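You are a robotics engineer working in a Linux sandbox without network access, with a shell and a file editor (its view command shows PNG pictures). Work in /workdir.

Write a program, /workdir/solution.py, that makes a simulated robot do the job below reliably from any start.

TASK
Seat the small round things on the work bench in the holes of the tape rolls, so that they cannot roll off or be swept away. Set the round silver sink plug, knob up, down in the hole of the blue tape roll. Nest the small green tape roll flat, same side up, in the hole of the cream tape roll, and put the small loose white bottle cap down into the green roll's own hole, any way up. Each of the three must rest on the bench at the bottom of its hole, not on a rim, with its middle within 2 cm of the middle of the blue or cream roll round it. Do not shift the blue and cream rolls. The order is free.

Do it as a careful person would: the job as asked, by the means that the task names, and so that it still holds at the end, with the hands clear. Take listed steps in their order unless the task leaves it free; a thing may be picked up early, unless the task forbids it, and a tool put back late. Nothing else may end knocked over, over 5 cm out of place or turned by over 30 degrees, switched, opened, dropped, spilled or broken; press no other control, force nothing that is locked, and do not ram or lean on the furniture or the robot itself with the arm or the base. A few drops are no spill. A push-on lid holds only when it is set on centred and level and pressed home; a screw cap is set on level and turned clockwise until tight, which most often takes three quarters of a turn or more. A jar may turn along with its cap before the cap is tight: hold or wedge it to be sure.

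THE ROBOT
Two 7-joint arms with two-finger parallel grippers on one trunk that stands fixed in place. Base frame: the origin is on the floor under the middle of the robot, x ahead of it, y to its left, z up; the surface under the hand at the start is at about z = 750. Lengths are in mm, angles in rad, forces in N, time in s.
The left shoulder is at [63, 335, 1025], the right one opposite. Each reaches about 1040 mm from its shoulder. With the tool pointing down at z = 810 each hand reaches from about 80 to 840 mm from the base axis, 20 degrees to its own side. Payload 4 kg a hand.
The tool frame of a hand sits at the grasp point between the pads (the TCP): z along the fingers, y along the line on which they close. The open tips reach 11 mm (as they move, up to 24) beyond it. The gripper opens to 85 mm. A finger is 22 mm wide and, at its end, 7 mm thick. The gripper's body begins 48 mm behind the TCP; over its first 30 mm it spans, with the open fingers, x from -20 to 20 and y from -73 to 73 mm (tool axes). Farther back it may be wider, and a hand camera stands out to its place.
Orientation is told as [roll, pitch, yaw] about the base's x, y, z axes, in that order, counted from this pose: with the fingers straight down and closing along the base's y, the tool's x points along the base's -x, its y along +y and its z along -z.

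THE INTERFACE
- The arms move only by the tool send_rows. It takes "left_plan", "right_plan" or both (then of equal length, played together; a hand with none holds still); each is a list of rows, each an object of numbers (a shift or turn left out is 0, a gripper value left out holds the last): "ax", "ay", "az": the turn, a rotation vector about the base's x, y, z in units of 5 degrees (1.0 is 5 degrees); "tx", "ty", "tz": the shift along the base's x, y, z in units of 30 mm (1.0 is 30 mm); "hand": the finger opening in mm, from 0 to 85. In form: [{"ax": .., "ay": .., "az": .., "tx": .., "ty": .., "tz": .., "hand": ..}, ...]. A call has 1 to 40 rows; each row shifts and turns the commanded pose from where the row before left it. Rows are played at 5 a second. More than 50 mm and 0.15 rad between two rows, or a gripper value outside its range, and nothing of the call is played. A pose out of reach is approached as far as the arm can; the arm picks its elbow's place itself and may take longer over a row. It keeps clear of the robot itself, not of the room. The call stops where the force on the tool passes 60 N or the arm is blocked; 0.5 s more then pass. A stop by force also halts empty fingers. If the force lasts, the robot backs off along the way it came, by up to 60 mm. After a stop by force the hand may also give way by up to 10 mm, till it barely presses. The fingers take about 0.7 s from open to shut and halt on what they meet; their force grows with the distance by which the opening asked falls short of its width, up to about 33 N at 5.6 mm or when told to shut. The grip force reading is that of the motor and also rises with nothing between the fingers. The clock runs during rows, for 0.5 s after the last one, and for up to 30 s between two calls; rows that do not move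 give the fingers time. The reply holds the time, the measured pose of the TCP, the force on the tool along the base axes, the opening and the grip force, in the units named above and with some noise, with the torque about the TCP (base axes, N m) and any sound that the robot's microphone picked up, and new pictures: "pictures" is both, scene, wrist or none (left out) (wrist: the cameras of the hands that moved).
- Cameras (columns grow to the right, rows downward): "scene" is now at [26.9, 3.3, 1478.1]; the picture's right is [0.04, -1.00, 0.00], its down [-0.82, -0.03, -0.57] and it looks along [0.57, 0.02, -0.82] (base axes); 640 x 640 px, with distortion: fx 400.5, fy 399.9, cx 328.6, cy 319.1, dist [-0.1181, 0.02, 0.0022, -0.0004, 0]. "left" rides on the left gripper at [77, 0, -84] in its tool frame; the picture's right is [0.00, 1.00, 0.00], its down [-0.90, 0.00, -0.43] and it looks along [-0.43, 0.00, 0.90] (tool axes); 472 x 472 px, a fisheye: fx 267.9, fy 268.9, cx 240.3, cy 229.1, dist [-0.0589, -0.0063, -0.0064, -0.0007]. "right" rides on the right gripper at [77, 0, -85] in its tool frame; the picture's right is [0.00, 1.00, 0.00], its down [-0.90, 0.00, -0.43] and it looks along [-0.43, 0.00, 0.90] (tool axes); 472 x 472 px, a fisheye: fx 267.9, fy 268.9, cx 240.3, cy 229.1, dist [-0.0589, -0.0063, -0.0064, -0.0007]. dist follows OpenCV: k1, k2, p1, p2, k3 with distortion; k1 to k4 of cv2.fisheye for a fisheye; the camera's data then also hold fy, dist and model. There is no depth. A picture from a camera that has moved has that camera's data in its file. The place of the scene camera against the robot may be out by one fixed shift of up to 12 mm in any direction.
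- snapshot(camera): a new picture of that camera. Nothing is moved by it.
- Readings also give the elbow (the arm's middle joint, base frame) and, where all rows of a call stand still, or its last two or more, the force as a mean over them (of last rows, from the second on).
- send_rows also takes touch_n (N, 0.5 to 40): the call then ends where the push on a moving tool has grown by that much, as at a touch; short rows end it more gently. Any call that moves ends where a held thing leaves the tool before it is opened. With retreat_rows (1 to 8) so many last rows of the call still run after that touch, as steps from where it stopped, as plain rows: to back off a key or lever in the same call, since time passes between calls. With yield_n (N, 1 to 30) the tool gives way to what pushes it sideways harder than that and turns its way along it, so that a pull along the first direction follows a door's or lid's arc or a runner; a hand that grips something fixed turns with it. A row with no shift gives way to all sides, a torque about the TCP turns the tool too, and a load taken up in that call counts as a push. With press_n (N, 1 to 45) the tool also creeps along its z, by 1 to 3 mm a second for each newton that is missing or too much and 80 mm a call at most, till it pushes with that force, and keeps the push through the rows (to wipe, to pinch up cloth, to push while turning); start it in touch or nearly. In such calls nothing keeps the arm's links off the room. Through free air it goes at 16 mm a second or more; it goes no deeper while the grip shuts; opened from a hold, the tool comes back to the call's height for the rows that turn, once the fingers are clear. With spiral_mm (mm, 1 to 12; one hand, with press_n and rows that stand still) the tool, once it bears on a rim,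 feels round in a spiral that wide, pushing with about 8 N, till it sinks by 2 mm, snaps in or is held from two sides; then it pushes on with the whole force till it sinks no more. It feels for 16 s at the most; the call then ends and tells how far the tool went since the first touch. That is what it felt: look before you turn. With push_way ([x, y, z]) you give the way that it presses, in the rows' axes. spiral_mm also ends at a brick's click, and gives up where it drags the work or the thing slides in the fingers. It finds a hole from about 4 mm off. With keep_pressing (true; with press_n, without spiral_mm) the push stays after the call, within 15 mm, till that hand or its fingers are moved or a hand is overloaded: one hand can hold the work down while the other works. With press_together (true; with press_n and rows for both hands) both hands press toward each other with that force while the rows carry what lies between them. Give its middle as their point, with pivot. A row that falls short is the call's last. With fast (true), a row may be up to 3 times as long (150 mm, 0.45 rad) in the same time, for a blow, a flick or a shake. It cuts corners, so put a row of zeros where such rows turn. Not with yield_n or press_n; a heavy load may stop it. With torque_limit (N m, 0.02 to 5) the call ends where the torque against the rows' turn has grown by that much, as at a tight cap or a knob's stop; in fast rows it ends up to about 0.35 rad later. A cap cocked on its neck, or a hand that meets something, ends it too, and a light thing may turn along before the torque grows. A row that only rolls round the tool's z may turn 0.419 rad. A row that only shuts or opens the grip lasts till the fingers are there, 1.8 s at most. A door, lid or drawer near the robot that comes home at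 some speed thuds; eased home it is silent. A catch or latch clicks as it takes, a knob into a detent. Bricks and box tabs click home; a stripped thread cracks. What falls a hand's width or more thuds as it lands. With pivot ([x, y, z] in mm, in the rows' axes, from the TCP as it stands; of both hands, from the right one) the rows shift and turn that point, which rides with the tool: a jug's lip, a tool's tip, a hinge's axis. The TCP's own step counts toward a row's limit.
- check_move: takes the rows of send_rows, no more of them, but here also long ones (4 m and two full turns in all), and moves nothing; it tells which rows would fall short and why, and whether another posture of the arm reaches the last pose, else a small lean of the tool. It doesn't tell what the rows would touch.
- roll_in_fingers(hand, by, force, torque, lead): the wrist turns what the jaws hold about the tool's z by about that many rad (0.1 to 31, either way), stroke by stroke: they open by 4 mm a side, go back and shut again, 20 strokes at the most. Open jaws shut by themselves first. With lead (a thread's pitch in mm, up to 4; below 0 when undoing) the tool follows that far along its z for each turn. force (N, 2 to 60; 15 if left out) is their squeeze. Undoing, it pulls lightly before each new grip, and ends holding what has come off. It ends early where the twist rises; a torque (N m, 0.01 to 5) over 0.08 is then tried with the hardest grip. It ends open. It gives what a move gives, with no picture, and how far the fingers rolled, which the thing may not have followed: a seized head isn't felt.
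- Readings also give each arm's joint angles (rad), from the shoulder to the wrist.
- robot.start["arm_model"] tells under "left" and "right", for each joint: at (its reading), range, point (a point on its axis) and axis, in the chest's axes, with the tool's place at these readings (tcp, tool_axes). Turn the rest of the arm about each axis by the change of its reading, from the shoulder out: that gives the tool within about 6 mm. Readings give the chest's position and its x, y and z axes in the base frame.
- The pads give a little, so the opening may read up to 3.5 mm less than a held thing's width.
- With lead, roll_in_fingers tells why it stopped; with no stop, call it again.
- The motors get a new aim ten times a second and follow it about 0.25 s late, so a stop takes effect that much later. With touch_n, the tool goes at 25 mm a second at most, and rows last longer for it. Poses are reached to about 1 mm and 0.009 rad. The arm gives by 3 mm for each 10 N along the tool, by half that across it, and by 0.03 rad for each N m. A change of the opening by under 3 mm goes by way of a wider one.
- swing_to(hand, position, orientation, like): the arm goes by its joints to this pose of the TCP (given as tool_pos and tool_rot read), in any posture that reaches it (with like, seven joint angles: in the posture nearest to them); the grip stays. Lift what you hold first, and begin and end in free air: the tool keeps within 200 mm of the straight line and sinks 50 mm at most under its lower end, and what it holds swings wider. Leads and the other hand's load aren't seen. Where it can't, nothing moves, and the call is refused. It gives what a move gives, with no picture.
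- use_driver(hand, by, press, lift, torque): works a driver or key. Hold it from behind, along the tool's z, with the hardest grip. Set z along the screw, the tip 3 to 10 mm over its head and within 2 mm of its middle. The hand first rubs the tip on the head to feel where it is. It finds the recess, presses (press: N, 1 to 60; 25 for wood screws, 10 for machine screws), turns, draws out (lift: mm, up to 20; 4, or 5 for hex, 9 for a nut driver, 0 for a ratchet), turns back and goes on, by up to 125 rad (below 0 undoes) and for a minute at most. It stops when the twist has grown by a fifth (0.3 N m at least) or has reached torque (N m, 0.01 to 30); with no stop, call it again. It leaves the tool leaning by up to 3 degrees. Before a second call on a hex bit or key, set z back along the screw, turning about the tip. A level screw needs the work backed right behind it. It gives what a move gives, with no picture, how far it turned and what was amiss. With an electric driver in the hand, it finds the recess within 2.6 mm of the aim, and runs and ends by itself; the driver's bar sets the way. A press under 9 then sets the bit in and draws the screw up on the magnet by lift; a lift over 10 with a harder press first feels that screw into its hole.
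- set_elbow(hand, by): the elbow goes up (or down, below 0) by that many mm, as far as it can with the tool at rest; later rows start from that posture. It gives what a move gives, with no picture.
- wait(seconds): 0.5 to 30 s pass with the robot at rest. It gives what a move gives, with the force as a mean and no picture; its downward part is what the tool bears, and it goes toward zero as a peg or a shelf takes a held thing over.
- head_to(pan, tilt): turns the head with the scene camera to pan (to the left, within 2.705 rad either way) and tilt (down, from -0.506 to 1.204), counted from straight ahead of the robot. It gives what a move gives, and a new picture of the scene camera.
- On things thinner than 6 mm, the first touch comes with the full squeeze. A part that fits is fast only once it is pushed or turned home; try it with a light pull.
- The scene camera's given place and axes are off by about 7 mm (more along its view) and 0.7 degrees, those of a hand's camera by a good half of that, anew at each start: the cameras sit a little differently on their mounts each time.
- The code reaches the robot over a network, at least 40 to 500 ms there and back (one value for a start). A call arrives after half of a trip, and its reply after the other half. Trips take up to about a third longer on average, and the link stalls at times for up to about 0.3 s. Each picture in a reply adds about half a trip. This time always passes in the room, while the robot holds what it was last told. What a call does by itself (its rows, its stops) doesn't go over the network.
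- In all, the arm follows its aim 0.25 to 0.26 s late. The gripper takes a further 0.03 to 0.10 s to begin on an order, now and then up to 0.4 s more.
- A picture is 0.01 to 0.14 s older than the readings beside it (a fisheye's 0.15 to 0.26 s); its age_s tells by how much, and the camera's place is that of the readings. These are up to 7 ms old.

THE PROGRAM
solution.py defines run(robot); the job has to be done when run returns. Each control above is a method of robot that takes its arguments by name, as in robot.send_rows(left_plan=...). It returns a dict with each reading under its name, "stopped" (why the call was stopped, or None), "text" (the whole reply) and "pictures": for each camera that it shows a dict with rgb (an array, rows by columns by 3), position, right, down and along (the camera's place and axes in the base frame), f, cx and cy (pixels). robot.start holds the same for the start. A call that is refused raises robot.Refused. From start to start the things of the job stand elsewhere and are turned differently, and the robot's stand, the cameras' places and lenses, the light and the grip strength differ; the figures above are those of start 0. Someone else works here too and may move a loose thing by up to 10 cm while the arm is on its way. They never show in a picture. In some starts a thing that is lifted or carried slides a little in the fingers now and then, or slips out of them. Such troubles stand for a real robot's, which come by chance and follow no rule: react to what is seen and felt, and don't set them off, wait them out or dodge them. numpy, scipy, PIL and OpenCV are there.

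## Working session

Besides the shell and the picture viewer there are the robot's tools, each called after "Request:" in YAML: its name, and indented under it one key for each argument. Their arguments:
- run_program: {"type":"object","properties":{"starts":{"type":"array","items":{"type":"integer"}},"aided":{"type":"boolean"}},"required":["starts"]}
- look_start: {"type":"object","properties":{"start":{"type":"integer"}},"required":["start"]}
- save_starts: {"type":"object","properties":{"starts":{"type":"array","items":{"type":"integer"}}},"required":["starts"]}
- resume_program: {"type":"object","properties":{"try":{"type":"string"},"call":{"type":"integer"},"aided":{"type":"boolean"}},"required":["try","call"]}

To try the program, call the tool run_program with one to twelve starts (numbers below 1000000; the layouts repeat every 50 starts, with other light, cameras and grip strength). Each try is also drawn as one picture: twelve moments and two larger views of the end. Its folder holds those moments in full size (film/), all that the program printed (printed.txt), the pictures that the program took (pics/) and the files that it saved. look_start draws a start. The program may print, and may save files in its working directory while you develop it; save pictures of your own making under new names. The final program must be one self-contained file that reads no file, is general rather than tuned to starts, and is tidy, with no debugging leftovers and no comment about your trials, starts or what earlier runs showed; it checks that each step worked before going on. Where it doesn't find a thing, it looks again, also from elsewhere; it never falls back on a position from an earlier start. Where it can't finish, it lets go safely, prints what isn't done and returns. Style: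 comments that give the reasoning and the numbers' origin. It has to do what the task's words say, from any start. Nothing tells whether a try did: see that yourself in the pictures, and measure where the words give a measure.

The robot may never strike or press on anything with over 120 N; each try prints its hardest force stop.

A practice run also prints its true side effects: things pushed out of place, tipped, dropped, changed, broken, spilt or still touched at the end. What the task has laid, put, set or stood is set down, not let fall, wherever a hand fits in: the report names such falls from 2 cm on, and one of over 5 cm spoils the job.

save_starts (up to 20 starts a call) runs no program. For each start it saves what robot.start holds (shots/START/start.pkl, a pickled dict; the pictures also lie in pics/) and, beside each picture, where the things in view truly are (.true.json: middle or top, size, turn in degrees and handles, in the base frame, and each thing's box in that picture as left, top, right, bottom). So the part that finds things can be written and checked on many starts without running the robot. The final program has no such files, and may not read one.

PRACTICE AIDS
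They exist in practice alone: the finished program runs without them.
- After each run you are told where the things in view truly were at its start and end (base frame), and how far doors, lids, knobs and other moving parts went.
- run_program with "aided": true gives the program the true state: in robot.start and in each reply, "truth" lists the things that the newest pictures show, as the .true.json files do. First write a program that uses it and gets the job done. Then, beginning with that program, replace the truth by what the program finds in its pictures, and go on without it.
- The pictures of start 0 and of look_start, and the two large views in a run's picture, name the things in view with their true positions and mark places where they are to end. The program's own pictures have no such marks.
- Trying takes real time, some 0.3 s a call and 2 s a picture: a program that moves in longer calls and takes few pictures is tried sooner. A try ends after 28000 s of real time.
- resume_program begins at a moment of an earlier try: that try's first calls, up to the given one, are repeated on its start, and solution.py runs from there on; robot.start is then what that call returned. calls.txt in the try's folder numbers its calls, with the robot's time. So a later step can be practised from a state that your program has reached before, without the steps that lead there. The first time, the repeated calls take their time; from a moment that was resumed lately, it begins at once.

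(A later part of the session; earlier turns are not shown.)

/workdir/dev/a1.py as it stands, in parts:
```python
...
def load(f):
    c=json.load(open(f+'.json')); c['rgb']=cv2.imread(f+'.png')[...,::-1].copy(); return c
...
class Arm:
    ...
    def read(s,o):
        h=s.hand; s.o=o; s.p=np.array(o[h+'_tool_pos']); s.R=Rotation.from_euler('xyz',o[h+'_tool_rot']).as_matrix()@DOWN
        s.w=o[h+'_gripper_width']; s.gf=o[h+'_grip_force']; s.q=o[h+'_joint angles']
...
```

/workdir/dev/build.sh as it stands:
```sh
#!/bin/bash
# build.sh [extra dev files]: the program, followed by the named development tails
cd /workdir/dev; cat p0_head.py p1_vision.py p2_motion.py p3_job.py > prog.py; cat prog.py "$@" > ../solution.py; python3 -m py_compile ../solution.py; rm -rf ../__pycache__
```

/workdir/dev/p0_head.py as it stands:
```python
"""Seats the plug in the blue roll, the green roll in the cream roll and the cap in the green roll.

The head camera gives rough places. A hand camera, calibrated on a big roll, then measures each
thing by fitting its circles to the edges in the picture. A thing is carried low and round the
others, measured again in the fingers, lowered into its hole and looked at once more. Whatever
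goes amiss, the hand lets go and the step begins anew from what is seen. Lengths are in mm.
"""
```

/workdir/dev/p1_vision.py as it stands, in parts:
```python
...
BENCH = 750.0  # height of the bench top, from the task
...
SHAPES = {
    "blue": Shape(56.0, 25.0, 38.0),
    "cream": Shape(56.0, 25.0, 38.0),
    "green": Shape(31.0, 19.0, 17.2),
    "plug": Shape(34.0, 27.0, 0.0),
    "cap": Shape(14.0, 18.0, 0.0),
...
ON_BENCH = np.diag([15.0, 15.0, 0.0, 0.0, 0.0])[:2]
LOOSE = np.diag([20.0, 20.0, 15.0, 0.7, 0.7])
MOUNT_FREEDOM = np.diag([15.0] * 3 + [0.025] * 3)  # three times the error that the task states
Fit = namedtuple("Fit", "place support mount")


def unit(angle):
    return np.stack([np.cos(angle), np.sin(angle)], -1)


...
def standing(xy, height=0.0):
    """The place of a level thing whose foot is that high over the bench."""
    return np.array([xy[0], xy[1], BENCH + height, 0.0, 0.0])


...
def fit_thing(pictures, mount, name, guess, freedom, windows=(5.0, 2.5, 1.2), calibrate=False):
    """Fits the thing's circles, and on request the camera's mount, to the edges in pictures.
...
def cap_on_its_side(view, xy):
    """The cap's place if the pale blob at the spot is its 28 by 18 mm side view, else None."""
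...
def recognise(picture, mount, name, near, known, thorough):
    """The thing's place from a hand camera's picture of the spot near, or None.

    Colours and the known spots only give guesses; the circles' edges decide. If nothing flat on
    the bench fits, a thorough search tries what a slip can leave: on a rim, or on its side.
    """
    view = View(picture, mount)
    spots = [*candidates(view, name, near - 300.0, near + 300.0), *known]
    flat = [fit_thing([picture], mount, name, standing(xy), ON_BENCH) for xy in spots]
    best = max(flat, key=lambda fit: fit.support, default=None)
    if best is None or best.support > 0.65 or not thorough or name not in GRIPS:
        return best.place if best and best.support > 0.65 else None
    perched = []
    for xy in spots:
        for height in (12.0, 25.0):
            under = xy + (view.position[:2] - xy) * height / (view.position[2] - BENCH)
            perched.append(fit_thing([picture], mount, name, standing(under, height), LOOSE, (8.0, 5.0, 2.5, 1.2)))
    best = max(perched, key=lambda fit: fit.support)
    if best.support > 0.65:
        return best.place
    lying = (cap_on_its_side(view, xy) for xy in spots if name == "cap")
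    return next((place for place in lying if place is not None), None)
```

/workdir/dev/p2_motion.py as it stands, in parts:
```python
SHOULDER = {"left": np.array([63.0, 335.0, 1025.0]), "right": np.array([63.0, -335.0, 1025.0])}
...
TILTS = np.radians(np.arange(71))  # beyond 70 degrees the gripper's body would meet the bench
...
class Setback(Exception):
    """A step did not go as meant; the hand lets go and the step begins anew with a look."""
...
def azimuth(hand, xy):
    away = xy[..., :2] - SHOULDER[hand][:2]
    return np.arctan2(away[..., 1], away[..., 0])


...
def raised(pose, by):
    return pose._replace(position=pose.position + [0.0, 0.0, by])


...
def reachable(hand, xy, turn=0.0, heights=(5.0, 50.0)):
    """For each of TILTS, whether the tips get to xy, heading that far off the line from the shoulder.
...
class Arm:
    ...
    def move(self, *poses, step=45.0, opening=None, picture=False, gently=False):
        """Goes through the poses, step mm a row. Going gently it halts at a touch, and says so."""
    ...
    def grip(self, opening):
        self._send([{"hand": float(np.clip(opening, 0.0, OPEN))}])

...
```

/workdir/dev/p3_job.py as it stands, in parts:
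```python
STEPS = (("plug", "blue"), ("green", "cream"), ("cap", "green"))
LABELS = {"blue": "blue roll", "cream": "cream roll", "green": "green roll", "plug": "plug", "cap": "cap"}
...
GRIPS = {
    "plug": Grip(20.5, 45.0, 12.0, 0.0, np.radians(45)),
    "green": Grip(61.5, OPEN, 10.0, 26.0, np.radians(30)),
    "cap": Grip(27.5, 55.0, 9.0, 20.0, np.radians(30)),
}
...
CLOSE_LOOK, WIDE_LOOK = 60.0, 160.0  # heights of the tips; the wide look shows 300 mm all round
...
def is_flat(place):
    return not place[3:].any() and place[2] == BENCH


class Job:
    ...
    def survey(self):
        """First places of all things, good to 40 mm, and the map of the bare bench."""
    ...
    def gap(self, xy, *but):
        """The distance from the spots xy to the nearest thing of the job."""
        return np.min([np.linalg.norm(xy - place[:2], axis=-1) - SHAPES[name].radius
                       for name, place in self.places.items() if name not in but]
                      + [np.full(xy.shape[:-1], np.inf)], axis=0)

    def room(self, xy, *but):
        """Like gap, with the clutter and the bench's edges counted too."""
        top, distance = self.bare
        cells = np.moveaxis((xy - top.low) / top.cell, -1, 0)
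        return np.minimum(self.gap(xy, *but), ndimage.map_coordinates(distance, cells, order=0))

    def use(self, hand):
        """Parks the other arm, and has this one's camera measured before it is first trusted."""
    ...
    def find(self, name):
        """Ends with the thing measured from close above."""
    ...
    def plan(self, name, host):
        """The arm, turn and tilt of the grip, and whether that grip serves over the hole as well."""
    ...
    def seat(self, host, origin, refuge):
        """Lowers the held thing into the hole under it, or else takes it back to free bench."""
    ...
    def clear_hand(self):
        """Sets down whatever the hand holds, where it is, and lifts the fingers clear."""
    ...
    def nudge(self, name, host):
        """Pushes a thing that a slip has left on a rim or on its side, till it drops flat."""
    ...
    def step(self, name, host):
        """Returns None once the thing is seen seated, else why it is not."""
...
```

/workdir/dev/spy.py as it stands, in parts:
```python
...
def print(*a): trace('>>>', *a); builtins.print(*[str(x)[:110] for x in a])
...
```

```bash
cd /workdir/dev; cat p3_job.py
```

```text
STEPS = (("plug", "blue"), ("green", "cream"), ("cap", "green"))
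LABELS = {"blue": "blue roll", "cream": "cream roll", "green": "green roll", "plug": "plug", "cap": "cap"}
# How each thing is held: its width between the pads, the opening before the grip, the height of
# the tips over its foot, the lowest that the tips may go over its hole, and the most tilt there.
# The plug is held by its knob and goes right down. No finger fits into the 7 and 3 mm gaps round
# the other two, so they are held by their top 9 mm and let go with the tips 1 mm over the rim,
# by when they are well inside their holes.
Grip = namedtuple("Grip", "width opening tips floor most_tilt")
GRIPS = {
    "plug": Grip(20.5, 45.0, 12.0, 0.0, np.radians(45)),
    "green": Grip(61.5, OPEN, 10.0, 26.0, np.radians(30)),
    "cap": Grip(27.5, 55.0, 9.0, 20.0, np.radians(30)),
}
Plan = namedtuple("Plan", "hand turn tilt direct")
WORK_AREA = (np.array([250.0, -600.0]), np.array([1150.0, 1000.0]))  # what the arms can reach ahead
CLOSE_LOOK, WIDE_LOOK = 60.0, 160.0  # heights of the tips; the wide look shows 300 mm all round
# Heights of a carried thing's foot: so low over bare bench that a slip is harmless, and over the
# rolls (25 mm) with room to spare for a thing that sags in the fingers.
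CARRY_LOW, CARRY_HIGH = 15.0, 41.0
ATTEMPTS = 14


def is_flat(place):
    return not place[3:].any() and place[2] == BENCH


class Job:
    def __init__(self, robot):
        self.robot = robot
        self.arms = {hand: Arm(robot, hand) for hand in SHOULDER}
        self.arm = None  # the arm that is out over the bench; the other is parked
        self.places = {}  # where each thing was last seen
        self.measured = set()  # the things whose place is from a hand camera, not the head's
        self.in_view = set()  # the things in the last look
        self.bare = None  # the bench from the head, and each spot's distance from its edge or clutter
        self.held = None  # the name of the thing in the fingers
        self.offset = None  # its foot in the tool's frame
        self.rolls_missed = 0  # how often a hole was gone when a thing arrived over it

    # Finding things

    def head_view(self, aside=0.0):
        """The head starts out turned toward the work, and the work area lies more to the left."""
        self.use(None)
        pan = 0.5 * self.robot.start["head pan, tilt"][0] + 0.1 + aside
        return View(self.robot.head_to(pan=pan, tilt=0.9)["pictures"]["scene"])

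    def survey(self):
        """First places of all things, good to 40 mm, and the map of the bare bench."""
        view = self.head_view()
        top = TopView(view, *WORK_AREA, 0.0, 4.0)
        bare = ndimage.gaussian_filter(top.share["bench"] * top.seen, 1.0) > 0.5
        for name, shape in SHAPES.items():
            spots = [xy for xy in candidates(view, name, *WORK_AREA) if self.gap(xy, name) > 0]
            if spots:
                self.places[name] = standing(spots[0])
                # The things of the job move, so they are wiped from the map, with what they hide.
                behind = (spots[0] - view.position[:2]) * shape.height / (view.position[2] - BENCH)
                bare |= np.linalg.norm(top.xy - spots[0] - behind / 2, axis=-1) < shape.radius + 25.0
        distance = ndimage.distance_transform_edt(bare) * top.cell
        # Shadows on the floor have the bench's colour too; the bench is the largest such patch.
        patches = ndimage.label(distance > 30.0)[0]
        bench = patches == np.bincount(patches[patches > 0], minlength=1).argmax()
        self.bare = top, np.where(bench, distance, np.minimum(distance, 30.0))

    def gap(self, xy, *but):
        """The distance from the spots xy to the nearest thing of the job."""
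        return np.min([np.linalg.norm(xy - place[:2], axis=-1) - SHAPES[name].radius
                       for name, place in self.places.items() if name not in but]
                      + [np.full(xy.shape[:-1], np.inf)], axis=0)

    def room(self, xy, *but):
        """Like gap, with the clutter and the bench's edges counted too."""
        top, distance = self.bare
        cells = np.moveaxis((xy - top.low) / top.cell, -1, 0)
        return np.minimum(self.gap(xy, *but), ndimage.map_coordinates(distance, cells, order=0))

    def use(self, hand):
        """Parks the other arm, and has this one's camera measured before it is first trusted."""
        for arm in self.arms.values():
            if arm.hand != hand:
                arm.park()
        self.arm = self.arms.get(hand)
        if self.arm and self.arm.mount is None:
            self.calibrate(hand)

    def calibrate(self, hand):
        """The camera sits up to 5 mm off its given place, more than the holes have to spare.

        Views of one big roll from different sides and heights agree only for the true mount.
        """
        def remoteness(roll):
            return np.linalg.norm(self.places[roll][:2] - SHOULDER[hand][:2]) if roll in self.places else np.inf

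        arm = self.arms[hand]
        for roll in sorted(("blue", "cream"), key=remoteness):
            for xy, _ in self.leads(roll, close_first=False):
                self.arm = arm
                pictures, guesses = [], []
                for height, turn in ((WIDE_LOOK, 0.0), (CLOSE_LOOK, -1.1), (40.0, 0.0), (CLOSE_LOOK, 1.1)):
                    pictures.append(arm.look_at(xy, height, turn))
                    spots = candidates(View(pictures[-1]), roll, xy - 200.0, xy + 200.0)
                    if len(spots) == 0:
                        break
                    xy = spots[0]
                    guesses.append(standing(xy))
                else:
                    fit = fit_thing(pictures, np.zeros(6), roll, guesses, ON_BENCH, calibrate=True)
                    if fit.support > 0.6:
                        arm.mount, self.places[roll] = fit.mount, fit.place
                        self.measured.add(roll)
                        return
        raise Setback("neither big roll is to be seen")

    def leads(self, name, close_first=True):
        """Where to look for the thing and from how high: its last place, then all that the head finds."""
        if name in self.measured and close_first:
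            yield self.places[name][:2], CLOSE_LOOK
        if name in self.places:
            yield self.places[name][:2], WIDE_LOOK
        for aside in (0.0, 0.5, -0.5):
            for xy in candidates(self.head_view(aside), name, *WORK_AREA)[:2]:
                if any(reachable(hand, xy).any() for hand in self.arms):
                    yield xy, WIDE_LOOK

    def look(self, subject, xy, height):
        """Looks at the spot for the subject, and notes all other things that show."""
        if not (self.arm and reachable(self.arm.hand, xy).any()):
            self.use(min(self.arms, key=lambda hand: np.linalg.norm(xy - SHOULDER[hand][:2])))
        picture = self.arm.look_at(xy, height)
        self.in_view = set()
        for name in SHAPES:
            known = [self.places[name][:2]] if name in self.places else []
            place = recognise(picture, self.arm.mount, name, xy, known, thorough=name == subject)
            if place is not None:
                self.in_view.add(name)
                # A glimpse from the side is less exact than an earlier look from above.
                if name == subject or name not in self.measured or np.linalg.norm(place - self.places[name]) > 4.0:
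                    self.places[name] = place
                self.measured.add(name)

    def find(self, name):
        """Ends with the thing measured from close above."""
        for xy, height in self.leads(name):
            self.look(name, xy, height)
            if name in self.in_view and (height > CLOSE_LOOK or np.linalg.norm(self.places[name][:2] - xy) > 30.0):
                self.look(name, self.places[name][:2], CLOSE_LOOK)
            if name in self.in_view:
                return
        raise Hopeless(f"the {LABELS[name]} is not to be seen")

    # Planning

    def plan(self, name, host):
        """The arm, turn and tilt of the grip, and whether that grip serves over the hole as well."""
        xy, grip = self.places[name][:2], GRIPS[name]
        options = []
        for hand in self.arms:
            for turn in np.radians(np.arange(-90, 91, 15)):
                across = unit(azimuth(hand, xy) + turn + np.pi / 2) * (grip.opening / 2 + 4.0)
                # 18 mm round a fingertip's middle holds its corners with 5 mm to spare.
                cramped = max(0.0, 18.0 - self.gap(xy + np.array([across, -across]), name).min())
                fetch = reachable(hand, xy, turn) & reachable(hand, xy)
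                direct = fetch & reachable(hand, self.places[host]) & (TILTS <= grip.most_tilt)
                for tilts in (direct, fetch):
                    if tilts.any():
                        plan = Plan(hand, turn, nearest_tilt(tilts), tilts is direct)
                        # In degrees of tilt: room for the fingers comes first, then saving a
                        # second grip, then saving a change of arms.
                        cost = (np.degrees(abs(plan.tilt - USUAL_TILT) + 0.3 * abs(turn)) + 20.0 * cramped
                                + 60.0 * (not plan.direct) + 12.0 * self.arms[hand].parked)
                        options.append((cost, plan))
        if not options:
            raise Hopeless(f"the {LABELS[name]} is out of reach")
        return min(options)[1]

    def spots_in_reach(self, tilt):
        """A grid of spots that the working arm can carry a thing to at this tilt."""
        spots = self.bare[0].xy[::5, ::5].reshape(-1, 2)
        return spots[reachable(self.arm.hand, spots)[:, abs(TILTS - tilt).argmin()]]

    def stopover(self, name, host, tilt):
        """A free spot to fetch a far thing to, from where one grip takes it into its hole."""
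        spots, goal = self.spots_in_reach(tilt), self.places[host][:2]
        onward = np.any([reachable(hand, spots) & reachable(hand, goal) & (TILTS < USUAL_TILT)
                         for hand in self.arms], axis=(0, 2))
        way = np.linalg.norm(spots - self.places[name][:2], axis=1) + np.linalg.norm(spots - goal, axis=1)
        merit = np.minimum(self.room(spots, name), 100.0) - 0.15 * way - 100.0 * ~onward
        return spots[merit.argmax()]

    def route(self, name, goal, tilt):
        """Spots along a way with one bend that keeps off other things, clutter and the bench's edges."""
        start = self.places[name][:2]
        bends = np.vstack([(start + goal) / 2, self.spots_in_reach(tilt)])
        legs = [np.linspace(start, bends, 25, axis=1), np.linspace(bends, goal, 25, axis=1)]
        at_goal = [other for other, place in self.places.items() if np.linalg.norm(place[:2] - goal) < 20.0]
        cost = 0.0
        for leg in legs:
            crowding = np.maximum(SHAPES[name].radius + 60.0 - self.room(leg, name, *at_goal), 0.0) / 20.0
            cost += np.linalg.norm(leg[:, -1] - leg[:, 0], axis=1) * (1.0 + crowding**2).mean(1)
        return np.vstack([leg[cost.argmin()] for leg in legs])

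    # Handling

    def foot(self):
        return self.arm.position + self.arm.axes @ self.offset

    def holding_at(self, xy, height):
        """The pose that has the held thing's foot that high over the spot."""
        heading, tilt = azimuth(self.arm.hand, xy), self.arm.aim.tilt
        return Pose(standing(xy, height)[:3] - tool_axes(heading, tilt) @ self.offset, heading, tilt)

    def tip_height(self):
        at_bench = tips_at(np.zeros(2), 0.0, 0.0, self.arm.aim.tilt, self.arm.opening)
        return self.arm.position[2] - at_bench.position[2]

    def pick(self, name, plan):
        arm, grip = self.arm, GRIPS[name]
        # A roll that is only fetched is gripped over its whole height.
        tips = 3.0 if name == "green" and not plan.direct else grip.tips
        heading = azimuth(arm.hand, self.places[name]) + plan.turn
        arm.travel(raised(tips_at(self.places[name], tips, heading, plan.tilt, grip.width), 35.0),
                   opening=grip.opening, picture=True)
        fit = fit_thing([arm.picture], arm.mount, name, self.places[name], ON_BENCH)
        if fit.support < 0.5:
            raise Setback("it is no longer where it was seen")
        self.places[name] = fit.place
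        pose = tips_at(fit.place, tips, heading, plan.tilt, grip.width)
        if arm.move(pose, step=5.0, gently=True):
            raise Setback("the fingers met something on their way down")
        arm.correct(pose.position)
        # 8 mm short of the width gives the full force, and no snap that would flip a slipping thing.
        arm.grip(grip.width - 8.0)
        # The fingers centre the thing between them.
        self.held, self.offset = name, (fit.place[:3] - arm.position) @ arm.axes * [1.0, 0.0, 1.0]
        if not self.grips_right():
            raise Setback("the fingers did not close on it")

    def grips_right(self):
        return abs(self.arm.opening - GRIPS[self.held].width) < 3.5

    def sits_right(self):
        """Measures the held thing in the last picture: has it slid no more than can be made up for?"""
        arm, expected = self.arm, self.foot()
        if not self.grips_right():
            raise Setback("it slipped out of the fingers")
        # The cap is too small to show its height by its size, and in the hand's shadow it may not
        # show at all; but however it hangs, it clears the rims, and the touch guards its way in.
        is_cap = self.held == "cap"
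        freedom = between_pads(arm.aim.heading)[: 2 if is_cap else 3]
        fit = fit_thing([arm.picture], arm.mount, self.held, np.append(expected, [0.0, 0.0]), freedom)
        if fit.support < 0.5:
            return is_cap
        # Nothing slides upward, and believing so would take it over the rims too low.
        slide = np.minimum(fit.place[:3] - expected, [np.inf, np.inf, 0.0])
        self.offset = self.offset + slide @ arm.axes
        return np.linalg.norm(slide) < 5.0

    def carry(self, way):
        """Takes the held thing along the way, low until it must pass over something.

        Returns the spot where it left the low level, which is free to put the thing back on.
        """
        free = self.gap(way, self.held) > SHAPES[self.held].radius + 25.0
        end = len(way) - 1 if free.all() else max(free.argmin() - 1, 0)
        bend = len(way) // 2
        low, high = ([bend, end], []) if end > bend else ([end], [bend])
        self.arm.move(raised(self.arm.aim, CARRY_LOW), *(self.holding_at(way[i], CARRY_LOW) for i in low),
                      step=25.0, picture=True)
        if end < len(way) - 1:
            if not self.sits_right():
                raise Setback("it has slid in the fingers")
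            self.arm.move(*(self.holding_at(way[i], CARRY_HIGH) for i in [end, *high, -1]), step=25.0, picture=True)
        return way[end]

    def seat(self, host, origin, refuge):
        """Lowers the held thing into the hole under it, or else takes it back to free bench."""
        arm, grip = self.arm, GRIPS[self.held]
        fit = fit_thing([arm.picture], arm.mount, host, self.places[host], ON_BENCH)
        if fit.support < 0.3:
            # Once, someone may have moved it. If it happens again, the hand may be what moves it.
            self.rolls_missed += 1
            self.take_back(origin, (Hopeless if self.rolls_missed > 1 else Setback)("the roll has moved"))
        if not self.sits_right():
            self.take_back(refuge, Setback("it has slid in the fingers"))
        over_rim = self.holding_at(fit.place[:2], SHAPES[host].height + 6.0)
        if arm.move(over_rim, step=5.0, gently=True):
            self.take_back(refuge, Setback("it met something over the hole"))
        arm.correct(over_rim.position)
        # Down to the bench, and 3 mm more to be sure of the touch, or till the tips near the rim.
        depth = min(self.foot()[2] - BENCH + 3.0, self.tip_height() - grip.floor)
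        bottom = arm.position[2] - depth
        if arm.move(raised(arm.aim, -depth), step=4.0, gently=True) and arm.position[2] > bottom + 7.0:
            self.take_back(refuge, Setback("it came down on the rim"))
        self.release()

    def take_back(self, xy, why):
        self.arm.move(raised(self.arm.aim, BENCH + CARRY_HIGH + 5.0 - self.foot()[2]),
                      self.holding_at(xy, CARRY_HIGH + 5.0), step=25.0)
        raise why

    def release(self):
        self.places[self.held] = standing(self.foot())
        self.arm.grip(GRIPS[self.held].width + 12.0)
        self.held = None

    def clear_hand(self):
        """Sets down whatever the hand holds, where it is, and lifts the fingers clear."""
        if self.held:
            if self.arm.opening > GRIPS[self.held].width - 6.0:
                self.arm.move(raised(self.arm.aim, BENCH - 2.0 - self.foot()[2]), step=4.0, gently=True)
            self.release()
        if self.arm and self.tip_height() < CLOSE_LOOK - 10.0:
            self.arm.move(raised(self.arm.aim, CLOSE_LOOK - self.tip_height()), step=15.0)

    def nudge(self, name, host):
        """Pushes a thing that a slip has left on a rim or on its side, till it drops flat."""
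        shape, axis = SHAPES[name], lean_axes(self.places[name])[:, 2]
        middle = self.places[name][:2] + axis[:2] * shape.height / 2
        roll = min(("blue", "cream"), key=lambda roll: np.linalg.norm(self.places.get(roll, [np.inf] * 2)[:2] - middle))
        outward = middle - self.places[roll][:2]
        heights = (SHAPES[roll].height + 2.0,) * 2
        if abs(axis[2]) < 0.1:
            # Brushed forward and upward, the cap tips over its far edge after 11 mm.
            way = max(axis[:2], -axis[:2], key=lambda way: self.room(middle + 30.0 * way, name))
            start, end, heights = middle - 14.0 * way, middle + 8.0 * way, (10.0, 28.0)
        elif np.linalg.norm(outward) < SHAPES[roll].radius and self.gap(self.places[host][:2], *{*SHAPES} - {roll}) < 0:
            way = (self.places[host][:2] - middle) / np.linalg.norm(self.places[host][:2] - middle)
            start = middle - (shape.radius + 7.0) * way
            end = self.places[host][:2] - (SHAPES[host].hole + shape.radius) / 2 * way
        else:
            way = outward / np.linalg.norm(outward)
            start = middle - (shape.radius + 7.0) * way
            end = self.places[roll][:2] + (SHAPES[roll].radius + 6.0) * way
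        # The shut tips are 22 by 14 mm; one of their flat sides is turned to face the way.
        arm = self.arm
        quarters, turn = np.divmod(np.arctan2(way[1], way[0]) - azimuth(arm.hand, middle) + np.pi / 4, np.pi / 2)
        turn -= np.pi / 4
        tilts = reachable(arm.hand, np.array([start, end]), turn).all(0)
        if not tilts.any():
            raise Hopeless(f"the {LABELS[name]} lies askew out of reach")
        start, end = (tips_at(xy - (7.0 if quarters % 2 else 11.0) * way, height, azimuth(arm.hand, middle) + turn,
                              nearest_tilt(tilts, 0.0), 0.0) for xy, height in zip((start, end), heights))
        arm.move(raised(start, CLOSE_LOOK - heights[0]), opening=0.0, picture=True)
        if arm.move(start, step=5.0, gently=True):
            raise Setback("the fingers met something on their way down")
        arm.correct(start.position)
        arm.move(end, step=4.0, gently=True)

    # The steps

    def is_seated(self, name, host):
        """Flat on the bench with its outline inside the hole, which puts it within 11 mm of the middle."""
        play = SHAPES[host].hole - SHAPES[name].radius
        return (name in self.in_view and is_flat(self.places[name])
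                and np.linalg.norm(self.places[name][:2] - self.places[host][:2]) < play + 2.0)

    def attempt(self, name, host):
        """Returns True if the thing is seen to be seated; else it has one go at that."""
        if name in self.places and host in self.places and self.gap(self.places[name][:2], name) > 0:
            self.use(self.plan(name, host).hand)
        self.find(host)
        if self.is_seated(name, host):
            return True
        self.find(name)
        if self.is_seated(name, host):
            return True
        if not is_flat(self.places[name]):
            self.nudge(name, host)
            return False
        plan = self.plan(name, host)
        self.use(plan.hand)
        goal = self.places[host][:2] if plan.direct else self.stopover(name, host, plan.tilt)
        self.pick(name, plan)
        origin = self.places[name][:2]
        refuge = self.carry(self.route(name, goal, plan.tilt))
        if plan.direct:
            self.seat(host, origin, refuge)
        return False

    def step(self, name, host):
        """Returns None once the thing is seen seated, else why it is not."""
        why = None
        for _ in range(ATTEMPTS):
            try:
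                self.clear_hand()
                if self.attempt(name, host):
                    return None
                why = "it was not seen to be seated"
            except (Setback, self.robot.Refused) as setback:
                why = str(setback)
                print(f"{LABELS[name]}: {why}; looking again")
            except Hopeless as reason:
                return str(reason)
        return why


def run(robot):
    job = Job(robot)
    undone = {}
    try:
        job.survey()
        # The second round checks that the earlier steps have held through the later ones.
        for name, host in STEPS + STEPS[:2]:
            if not undone.get(name):
                undone[name] = f"the {LABELS[host]} is not seated" if undone.get(host) else job.step(name, host)
    finally:
        job.clear_hand()
        job.use(None)
    for name, host in STEPS:
        if undone[name]:
            print(f"Not done: the {LABELS[name]} into the {LABELS[host]}, because {undone[name]}.")
    if not any(undone.values()):
        print("Done: the plug, the green roll and the cap are seen seated.")
```

```bash
cd /workdir/dev; cat spy.py; cat tr.sh; cat show.py; ls ../runs
```

```text
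# ---------------- development only ----------------
import builtins, pickle, time, traceback
_F = open('trace.txt', 'w')
def trace(*a): builtins.print(*a, file=_F, flush=True)
def print(*a): trace('>>>', *a); builtins.print(*[str(x)[:110] for x in a])
np.set_printoptions(precision=1, suppress=True, linewidth=200)
_N = {'plug': 'plug', 'insulating tape': 'green', 'yellow oil bottle cap': 'cap'}
TRUE = {}; LOG = []; ROLLS = []; TAG = ['']
def _note(o):
    for t in o.get('truth', []):
        n = _N.get(t['name'])
        if n:
            k = (tuple(t['centre']), t['tilt'])
            if n in TRUE and TRUE[n] != k: trace('          truth', n, k)
            TRUE[n] = k
    r = [np.array(t['centre'][:2]) for t in o.get('truth', []) if t['name'] == 'masking tape']
    for x in r:
        ROLLS[:] = [y for y in ROLLS if np.linalg.norm(x - y) > 60] + [x]
def terr(name, place):
    if name in TRUE:
        c = place[:3] + lean_axes(place)[:, 2] * SHAPES[name].height / 2
        return c - TRUE[name][0]
    if name in ('blue', 'cream') and ROLLS: return min((place[:2] - r for r in ROLLS), key=np.linalg.norm)
    return None
class Spy:
    def __init__(s, robot): s.r = robot; s.start = robot.start; s.Refused = robot.Refused; s.n = 0; _note(robot.start)
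    def __getattr__(s, k):
        f = getattr(s.r, k)
        def g(**kw):
            o = f(**kw); s.n += 1
            if k == 'send_rows':
                h = 'left' if 'left_plan' in kw else 'right'
                trace(f"{s.n:3d} {o['clock']:6.1f} {h[0]} {TAG[-1]:10s} n{len(kw[h + '_plan']):<2d}", np.array(o[h + '_tool_pos']), 'w', o[h + '_gripper_width'], o[h + '_grip_force'],
                      'q', np.array(o[h + '_joint angles']), (o['stopped'] or '')[:75], [l for l in o['text'].split('\n') if 'sound' in l or 'heard' in l] or '')
            else: trace(f"{s.n:3d}", k, kw)
            if o.get('pictures'):
                _note(o); LOG.append(dict(n=s.n, tag=TAG[-1], pictures=o['pictures'], true=dict(TRUE), rolls=list(ROLLS), mounts={h: a.mount for h, a in JOB[0].arms.items()} if JOB else {}))
            return o
        return g
JOB = []
def _wrap(name):
    f = getattr(Job, name)
    def g(self, *a, **kw):
        JOB[:] = [self]; TAG.append(name)
        try: r = f(self, *a, **kw)
        finally: TAG.pop()
        if name == 'survey': trace('    survey', {k: (v[:2], terr(k, v)) for k, v in self.places.items()})
        if name == 'calibrate': trace('    mount', self.arm.mount[:3], self.arm.mount[3:] * 1000)
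        if name == 'look': trace('    look', a[0], a[2], ' '.join(f"{k}{'' if is_flat(self.places[k]) else '(NOT FLAT)'} {terr(k, self.places[k]) if TRUE else self.places[k][:2]}" for k in self.in_view))
        if name == 'plan': trace('    plan', a, r.hand, int(np.degrees(r.turn)), round(np.degrees(r.tilt)), r.direct)
        if name == 'route': trace('    route', r[0], r[25], r[-1])
        return r
    setattr(Job, name, g)
for _n in ('survey', 'calibrate', 'look', 'plan', 'route', 'pick', 'carry', 'seat', 'clear_hand', 'nudge', 'take_back', 'head_view'): _wrap(_n)
_fit = fit_thing
def fit_thing(pictures, mount, name, guess, freedom, *a, **kw):
    f = _fit(pictures, mount, name, guess, freedom, *a, **kw)
    if TAG[-1] != 'look':
        trace('      fit', name, 'sup', round(f.support, 2), 'moved', f.place[:3] - np.reshape(guess, (-1, 5))[0, :3], 'lean', np.degrees(f.place[3:]), 'err', terr(name, f.place), TRUE.get(name, (0, ''))[1])
    return f
_run = run
def setup(robot): pass
def run(robot):
    t = time.process_time(); spy = Spy(robot)
    try:
        setup(spy); _run(spy)
    except Exception: print(traceback.format_exc()[-100:]); trace(traceback.format_exc())
    trace('cpu', time.process_time() - t, 'END', TRUE, ROLLS)
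    pickle.dump(LOG, open('log.pkl', 'wb'))
#!/bin/bash
sed -e 's/ q \[[^]]*\]//' /workdir/runs/$1/trace.txt | cut -c1-${2:-160}
import sys,pickle; sys.path.insert(0,'/workdir/dev')
from prog import *
def entry(run,n):
    L=pickle.load(open(f'/workdir/runs/{run}/log.pkl','rb'))
    return next(e for e in L if e['n']==n)
def pic(e):
    h,p=next(iter(e['pictures'].items())); m=e['mounts'].get(h)
    return p,(np.zeros(6) if m is None else m)
def tplace(e,name):
    c=np.array(e['true'][name][0],float); c[2]-=SHAPES[name].height/2; return np.r_[c,0,0]
def crop(p,m,place,name,half=60,zoom=4,draw=True,window=None):
    v=View(p,m); ax=lean_axes(place); c=v.project(place[:3]+ax[:,2]*SHAPES[name].height/2)
    M=np.array([[zoom,0,zoom*(half-c[0])],[0,zoom,zoom*(half-c[1])]],float)
    im=cv2.warpAffine(p['rgb'],M,(2*half*zoom,2*half*zoom),flags=cv2.INTER_CUBIC)[...,::-1].copy()
    f=lambda P:(v.project(P)@M[:,:2].T+M[:,2])
    if draw:
        for r,h,s in CIRCLES[name]:
            P=place[:3]+h*ax[:,2]+r*np.insert(unit(np.arange(24)*np.pi/12),2,0,axis=-1)@ax.T
            for q in f(P):
                if np.isfinite(q).all(): cv2.circle(im,tuple(q.astype(int)),1,(0,0,255),-1)
    if window:
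        for (r,h,rays),col in zip(find_edges(v,name,place,window)[0],((0,255,0),(255,255,0))):
            for q in f(rays@v.axes.T+v.position): cv2.circle(im,tuple(q.astype(int)),1,col,-1)
    return im
def save(ims,cols,out='/workdir/dev/a.png'):
    ims=list(ims)
    while len(ims)%cols: ims.append(ims[0]*0)
    cv2.imwrite(out,np.vstack([np.hstack(ims[i:i+cols]) for i in range(0,len(ims),cols)]))
002_start9
003_start9
004_start0
004_start11
004_start3
005_start0
005_start11
005_start3
006_start1
006_start10
006_start2
006_start4
006_start5
006_start6
006_start7
006_start8
007_start0
007_start1
008_start1
008_start11
008_start3
008_start8
```

View /workdir/start0/pics/000_scene.png

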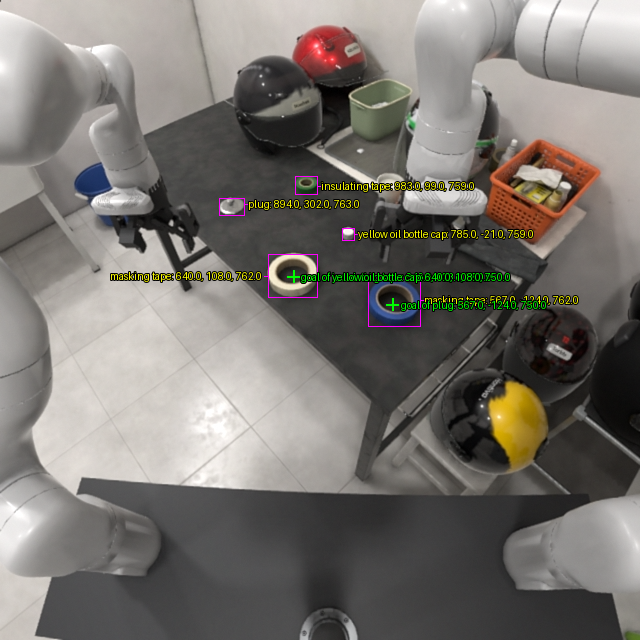

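```bash
cd /workdir; ls runs/008_start3 runs/008_start3/film; ls; dev/tr.sh 008_start3
```

```text
runs/008_start3:
calls.txt
film
film.png
log.pkl
pics
printed.txt
solution.py
trace.txt

runs/008_start3/film:
00_0s.png
01_12s.png
02_31s.png
03_43s.png
04_55s.png
05_68s.png
06_90s.png
07_101s.png
08_122s.png
09_137s.png
10_167s.png
11_183s.png
dev
pics
runs
shots
solution.py
start0
  1    4.0 l head_view  n16 [ 173.4  749.7 1079.2] w 85.3 0.0  
  2   10.4 r head_view  n28 [ 449.3 -519.5 1080.1] w 85.4 0.0  
  3 head_to {'pan': 0.4115, 'tilt': 0.9}
    survey {'blue': (array([466., 338.]), array([ 2., -5.])), 'cream': (array([570., 148.]), array([ 1., -6.])), 'green': (array([492., 592.]), array([ 3. , -9.
    plan ('plug', 'blue') left 0 14 True
  4   17.7 l calibrate  n18 [423.  336.3 924. ] w 85.3 0.2  
  5   20.9 l calibrate  n11 [442.2 382.2 824.5] w 85.3 0.0  
  6   24.2 l calibrate  n12 [420.2 345.3 802. ] w 85.3 0.1  
  7   27.3 l calibrate  n11 [441.3 305.2 824.7] w 85.3 0.1  
      fit blue sup 0.97 moved [ 2.  -1.4  0. ] lean [0. 0.] err [-0.  -0.4] 
    mount [ 0.3 -3.9 -0. ] [-3.8  3.6 -0. ]
  8   30.7 l look       n12 [420.7 342.9 823.2] w 85.3 0.1  
    look blue 60.0 blue [-0.  -0.4]
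  9   34.7 l look       n13 [671.2 678.1 926.7] w 85.3 0.0  
    look plug 160.0 plug [-0.  -0.8  0.5]
 10   37.5 l look       n6  [676.4 695.3 827.4] w 85.3 0.0  
          truth plug ((665.0, 665.0, 763.0), 0)
    look plug 60.0 
 11   43.0 l head_view  n15 [ 174.8  749.4 1078.9] w 85.3 0.1  
 12 head_to {'pan': 0.4115, 'tilt': 0.9}
 13   49.4 l look       n16 [627.2 627.4 924.8] w 85.3 0.1  
    look plug 160.0 green [-0.7 -0.   0.5] plug [ 0.5 -0.7  0.5]
 14   52.2 l look       n6  [629.  641.9 824.6] w 85.3 0.1  
    look plug 60.0 plug [ 0.4 -0.7  0.5]
    plan ('plug', 'blue') left 0 13 True
 15   55.1 l pick       n5  [665.3 663.3 824. ] w 45.1 0.1  
      fit plug sup 0.99 moved [0.6 0.3 0. ] lean [0. 0.] err [ 1.  -0.4  0.5] 0
 16   57.6 l pick       n8  [665.3 664.  787.6] w 45.1 0.1  
 17   58.6 l pick       n1  [664.5 663.9 788.2] w 45.1 0.0  
 18   60.5 l pick       n1  [664.5 663.7 788.3] w 20.3 24.8  
    route [666.  664.6] [510. 440.] [464.  342.6]
 19   64.3 l carry      n15 [516.4 449.1 803.1] w 20.3 24.3  
          truth plug ((517.0, 449.0, 778.0), 0)
      fit plug sup 0.79 moved [-0.3 -0.4 -0.5] lean [0. 0.] err [ 0.6  0.1 -0.2] 0
 20   67.4 l carry      n11 [464.5 344.6 829.4] w 20.3 24.4  
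          truth plug ((465.0, 345.0, 804.0), 0)
      fit blue sup 0.63 moved [0.  0.1 0. ] lean [0. 0.] err [-0.  -0.3] 
      fit plug sup 0.71 moved [0.4 0.1 0.4] lean [0. 0.] err [ 1.3 -0.5  0.5] 0
 21   68.9 l seat       n3  [463.1 342.9 820. ] w 20.3 24.6  
 22   69.9 l seat       n1  [463.2 342.9 820. ] w 20.3 24.0  
 23   70.9 l seat       n1  [461.3 343.4 818.7] w 20.3 24.4  
 24   73.7 l seat       n9  [462.  343.5 788.3] w 20.3 24.1 stopped in row 9 (left hand): the force on the tool changed by as much as w 
 25   74.9 l seat       n1  [462.  343.5 788.3] w 32.9 0.1  
 26   76.5 l clear_hand n4  [461.  341.9 835.2] w 32.9 0.1  
 27   78.2 l look       n4  [419.8 341.3 822.7] w 85.4 0.1  
          truth plug ((463.0, 343.0, 763.0), 0)
    look blue 60.0 plug [0.8 0.3 0.5] blue [ 0.2 -0.4]
    plan ('green', 'cream') left 0 25 True
 28   82.1 l look       n9  [527.6 161.7 923.1] w 85.4 0.1  
    look cream 160.0 cream [-0.1 -0.2]
 29   85.2 l look       n6  [527.6 168.7 823.6] w 85.4 0.0  
    look cream 60.0 cream [ 0.1 -0.5]
 30   89.5 l look       n13 [452.8 577.4 824.2] w 85.4 0.0  
    look green 60.0 green [ 0.3 -0.1  0.5] cap [ 0.3 -0.9  0. ]
    plan ('green', 'cream') left 0 25 True
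 31   92.5 l pick       n4  [489.8 601.4 816.3] w 85.4 0.1  
      fit green sup 1.0 moved [-0.3 -0.3  0. ] lean [0. 0.] err [-0.  -0.4  0.5] 0
 32   95.0 l pick       n8  [487.8 599.2 782. ] w 85.4 0.0  
 33   96.9 l pick       n1  [487.9 599.2 782. ] w 60.9 24.4  
    route [489.  600.6] [610. 280.] [569.1 153.5]
 34   99.8 l carry      n11 [548.4 439.3 796.5] w 54.1 0.0 stopped in row 11 (left hand): the held thing left the tool; the commanded  
          truth green ((520.0, 521.0, 759.0), 0)
>>> green roll: stopped in row 11 (left hand): the held thing left the tool; the commanded pose is now the measured one; looking again
 35  101.1 l clear_hand n1  [548.2 439.4 796.4] w 74.0 0.1  
 36  102.4 l clear_hand n3  [548.1 439.8 828.8] w 74.0 0.1  
    plan ('green', 'cream') left 0 25 True
 37  105.2 l look       n10 [530.2 169.4 824.8] w 85.4 0.0  
    look cream 60.0 cream [ 0.4 -0.2]
 38  109.1 l look       n9  [507.1 431.1 826.7] w 85.4 0.1  
    look green 60.0 green [0.  0.  0.5] cap [ 0.3 -0.9  0. ]
 39  112.1 l look       n5  [479.1 504.5 825.6] w 85.4 0.1  
    look green 60.0 green [-0.  -0.3  0.5] cap [ 0.3 -0.9  0. ]
    plan ('green', 'cream') left 0 25 True
 40  115.1 l pick       n4  [519.5 520.8 818.5] w 85.4 0.1  
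      fit green sup 0.99 moved [-0.3  0.1  0. ] lean [0. 0.] err [-0.3 -0.2  0.5] 0
 41  117.7 l pick       n8  [518.3 520.  780.8] w 85.4 0.1  
 42  118.7 l pick       n1  [518.4 520.2 782.3] w 85.4 0.0  
 43  119.6 l pick       n1  [517.6 519.7 781.9] w 85.4 0.0  
 44  121.5 l pick       n1  [517.7 519.7 781.8] w 60.8 24.4  
    route [519.7 520.8] [610. 280.] [569.4 153.8]
 45  124.0 l carry      n8  [547.2 439.3 797.2] w 60.8 24.7  
          truth green ((550.0, 440.0, 775.0), 0)
      fit green sup 0.85 moved [0.4 0.  0.4] lean [0. 0.] err [-0.2 -0.   0.3] 0
 46  128.5 l carry      n18 [567.2 155.3 824.3] w 60.8 24.9  
          truth green ((570.0, 154.0, 802.0), 0)
      fit cream sup 0.58 moved [-0.3 -0.2  0. ] lean [0. 0.] err [ 0.1 -0.4] 
      fit green sup 0.64 moved [ 0.7 -0.4  1.6] lean [0. 0.] err [0.4 0.1 1.6] 0
 47  130.1 l seat       n3  [566.5 156.2 812.8] w 60.8 24.8  
 48  131.0 l seat       n1  [566.1 154.4 812.6] w 60.8 25.0  
 49  132.8 l seat       n4  [565.2 154.2 797.6] w 60.8 25.0  
 50  133.9 l seat       n1  [565.2 154.2 797.9] w 74.3 0.0  
 51  135.3 l clear_hand n3  [565.4 154.7 828.4] w 74.3 0.2  
 52  136.8 l look       n4  [529.6 170.2 823.7] w 84.7 0.0  
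          truth green ((569.0, 149.0, 759.0), 0)
    look cream 60.0 green [ 0.5 -0.   0.5] cream [ 0.3 -0.5]
    plan ('cap', 'green') left 0 25 True
 53  139.8 l look       n4  [528.8 165.  823.8] w 84.7 0.0  
    look green 60.0 green [ 0.6 -0.2  0.5] cream [ 0.3 -0.5]
 54  143.8 l look       n10 [578.9 432.1 824. ] w 84.7 0.1  
    look cap 60.0 cap [ 0.3 -0.2  0. ]
    plan ('cap', 'green') left 0 25 True
 55  147.2 l pick       n4  [616.3 440.1 820.4] w 54.5 0.0  
      fit cap sup 0.85 moved [-0.1  0.2  0. ] lean [0. 0.] err [ 0.2 -0.1  0. ] 0
 56  149.8 l pick       n8  [616.7 440.7 785.4] w 54.5 0.1  
 57  151.5 l pick       n1  [616.3 438.1 785.5] w 54.5 0.1  
 58  152.5 l pick       n1  [615.8 439.1 784.3] w 54.5 0.1  
 59  154.4 l pick       n1  [615.9 439.2 784.4] w 27.0 28.2  
    route [620.2 439.9] [594.9 294.4] [569.6 148.8]
 60  157.6 l carry      n12 [583.7 253.  800.6] w 27.0 28.0  
          truth cap ((588.0, 252.0, 775.0), 0)
      fit cap sup 0.68 moved [ 0.2 -0.1  0. ] lean [0. 0.] err [0.3 0.3 0.2] 0
 61  160.5 l carry      n10 [565.7 151.1 826. ] w 27.0 27.8  
          truth cap ((570.0, 150.0, 801.0), 0)
      fit green sup 0.61 moved [-0.2  0.2  0. ] lean [0. 0.] err [ 0.5 -0.1  0.5] 0
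      fit cap sup 0.68 moved [0.  0.1 0. ] lean [0. 0.] err [ 0.2 -0.4 -0.4] 0
 62  162.3 l seat       n4  [565.8 150.6 810.1] w 27.0 28.2  
 63  163.3 l seat       n1  [564.3 151.  809.3] w 27.0 28.1  
 64  164.3 l seat       n1  [564.4 151.  809.2] w 27.0 27.8  
 65  165.9 l seat       n4  [564.2 150.8 796.6] w 27.0 27.7  
 66  167.0 l seat       n1  [564.4 150.7 797.1] w 39.3 0.1  
 67  168.4 l clear_hand n3  [564.6 150.7 834.8] w 39.3 0.1  
 68  170.1 l look       n4  [528.3 163.4 823.9] w 85.1 0.1  
          truth cap ((566.0, 149.0, 759.0), 0)
    look green 60.0 green [0.6 0.1 0.5] cream [ 0.3 -0.5] cap [2.7 0.3 0. ]
 69  173.7 l look       n8  [420.4 341.9 821.8] w 85.1 0.0  
    look blue 60.0 plug [0.8 0.3 0.5] blue [ 0.1 -0.6]
 70  177.1 l look       n8  [528.2 167.8 825. ] w 85.1 0.0  
    look cream 60.0 green [0.6 0.1 0.5] cream [ 0.2 -0.5] cap [2.7 0.3 0. ]
 71  183.2 l            n21 [ 177.2  750.  1079.4] w 85.1 0.1  
>>> Done: the plug, the green roll and the cap are seen seated.
cpu 20.679152243 END {'plug': ((463.0, 343.0, 763.0), 0), 'green': ((569.0, 149.0, 759.0), 0), 'cap': ((566.0, 149.0, 759.0), 0)} [array([569., 154.]), array([4
```

```bash
cd /workdir; ls shots/17 shots/17/pics; python3 - <<'E'
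import json,glob,numpy as np
for s in range(20):
    T={}
    for f in glob.glob(f'shots/{s}/pics/*.true.json'):
        d=json.load(open(f))
        for t in (d if isinstance(d,list) else d.get('things',d.get('truth',[]))):
            T[(t['name'],tuple(t.get('centre',t.get('top',[0]))))]=t
    if s in (3,17): print(s,[(k) for k in T])
E
python3 -c "
import cv2,numpy as np
a=[cv2.imread(f'/workdir/shots/{s}/pics/000_scene.png') for s in (3,17)]
cv2.imwrite('/workdir/dev/a.png',np.hstack(a))"
```

```text
shots/17:
pics
start.pkl

shots/17/pics:
000_left.json
000_left.png
000_left.true.json
000_right.json
000_right.png
000_right.true.json
000_scene.json
000_scene.png
000_scene.true.json
3 [('plug', (712.0, 718.0, 763.0)), ('work bench', (779.0, 674.0, 750.0)), ('insulating tape', (489.0, 601.0, 759.0)), ('yellow oil bottle cap', (620.0, 440.0, 759.0)), ('masking tape', (569.0, 154.0, 762.0)), ('masking tape', (464.0, 343.0, 762.0)), ('grey helmet visor', (788.0, 843.0, 860.0))]
17 [('plug', (677.0, 781.0, 763.0)), ('work bench', (729.0, 724.0, 750.0)), ('insulating tape', (457.0, 696.0, 759.0)), ('yellow oil bottle cap', (570.0, 490.0, 759.0)), ('masking tape', (429.0, 568.0, 762.0)), ('masking tape', (608.0, 201.0, 762.0))]
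```

View /workdir/dev/a.png

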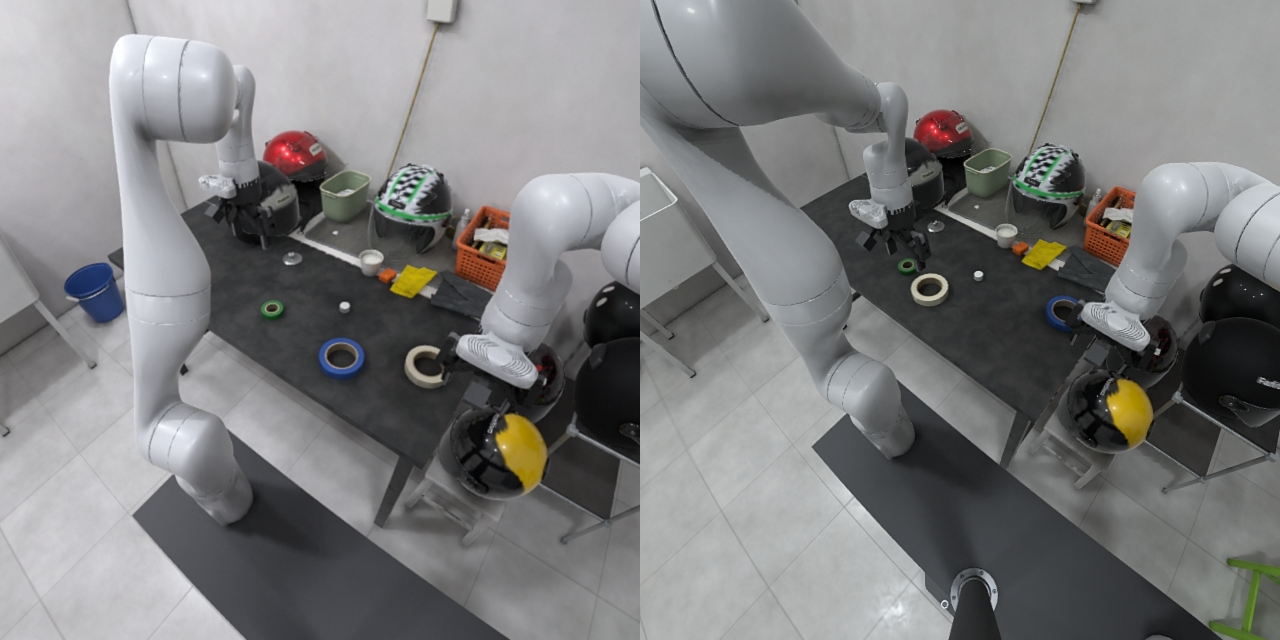

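```bash
cd /workdir/dev; python3 - <<'E'
import re
p='p1_vision.py'; s=open(p).read()
old=s[s.index('    flat = [fit_thing([picture], mount, name, standing(xy), ON_BENCH) for xy in spots]'):]
new='''    fits = [fit_thing([picture], mount, name, standing(xy), ON_BENCH) for xy in spots]
    if thorough and not any(fit.support > SURE for fit in fits):
        for xy in spots:
            for height in (12.0, 25.0):
                under = xy + (view.position[:2] - xy) * height / (view.position[2] - BENCH)
                fits.append(fit_thing([picture], mount, name, standing(under, height), LOOSE, (8.0, 5.0, 2.5, 1.2)))
    if any(fit.support > SURE for fit in fits):
        return max(fits, key=lambda fit: fit.support).place
    lying = (cap_on_its_side(view, xy) for xy in spots if thorough and name == "cap")
    return next((place for place in lying if place is not None), None)
'''
s=s.replace(old,new)
s=s.replace('''Fit = namedtuple("Fit", "place support mount")
''','''Fit = namedtuple("Fit", "place support mount")
SURE = 0.65  # a thing in plain view has a support of 0.8 to 1, a chance likeness under 0.5
''')
open(p,'w').write(s)

p='p3_job.py'; s=open(p).read()
s=s.replace('''        self.rolls_missed = 0  # how often a hole was gone when a thing arrived over it
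''','''        self.fetched = set()  # the things that have been set down on a free spot
        self.rolls_missed = 0  # how often a hole was gone when a thing arrived over it
''')
s=s.replace('''        if not (self.arm and reachable(self.arm.hand, xy).any()):
            self.use(min(self.arms, key=lambda hand: np.linalg.norm(xy - SHOULDER[hand][:2])))
''','''        nearest = min(self.arms, key=lambda hand: np.linalg.norm(xy - SHOULDER[hand][:2]))
        self.use(self.arm.hand if self.arm and reachable(self.arm.hand, xy).any() else nearest)
''')
s=s.replace('''            place = recognise(picture, self.arm.mount, name, xy, known, thorough=name == subject)
''','''            place = recognise(picture, self.arm.mount, name, xy, known, thorough=name == subject and name in GRIPS)
''')
s=s.replace('''        for hand in self.arms:
            for turn in np.radians(np.arange(-90, 91, 15)):
''','''        for hand in self.arms:
            # With clutter close behind the thing, the camera must not stand out far.
            hemmed_in = name not in self.fetched and self.room(xy + 60.0 * unit(azimuth(hand, xy)), *SHAPES) < 60.0
            serving = reachable(hand, self.places[host]) & (TILTS <= grip.most_tilt) & (TILTS >= 0.33 * hemmed_in)
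            for turn in np.radians(np.arange(-90, 91, 15)):
''')
s=s.replace('''                direct = fetch & reachable(hand, self.places[host]) & (TILTS <= grip.most_tilt)
''','''                direct = fetch & serving
''')
s=s.replace('''        arm.move(raised(start, CLOSE_LOOK - heights[0]), opening=0.0, picture=True)
''','''        arm.move(raised(start, CLOSE_LOOK - heights[0]), opening=0.0)
''')
s=s.replace('''        if name in self.places and host in self.places and self.gap(self.places[name][:2], name) > 0:
''','''        if self.bare is None:
            self.survey()
        if name in self.places and host in self.places and self.gap(self.places[name][:2], name) > 0:
''')
s=s.replace('''        if not is_flat(self.places[name]):
            self.nudge(name, host)
            return False
''','''        if not is_flat(self.places[name]):
            askew = self.places[name]
            self.find(name)
            if np.linalg.norm(self.places[name][:3] - askew[:3]) > 8.0:
                raise Setback("it is not at rest")
            self.nudge(name, host)
            return False
''')
s=s.replace('''        if plan.direct:
            self.seat(host, origin, refuge)
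        return False
''','''        if plan.direct:
            self.seat(host, origin, refuge)
        else:
            self.fetched.add(name)
        return False
''')
old=s[s.index('        return why\n'):]
new='''        return why

    def withdraw(self):
        """Lets go and takes both hands away from the bench."""
        for _ in range(3):
            try:
                self.clear_hand()
                return self.use(None)
            except (Setback, self.robot.Refused) as setback:
                print(f"The hands are not clear yet: {setback}")


def run(robot):
    job = Job(robot)
    undone = {}
    try:
        # The second round checks that the earlier steps have held through the later ones.
        for name, host in STEPS + STEPS[:2]:
            if not undone.get(name):
                undone[name] = f"the {LABELS[host]} is not seated" if undone.get(host) else job.step(name, host)
    finally:
        job.withdraw()
    for name, host in STEPS:
        if undone[name]:
            print(f"Not done: the {LABELS[name]} into the {LABELS[host]}, because {undone[name]}.")
    if not any(undone.values()):
        print("Done: the plug, the green roll and the cap are seen seated.")
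'''
s=s.replace(old,new)
open(p,'w').write(s)
E
./build.sh spy.py && echo ok
```

```text
ok
```

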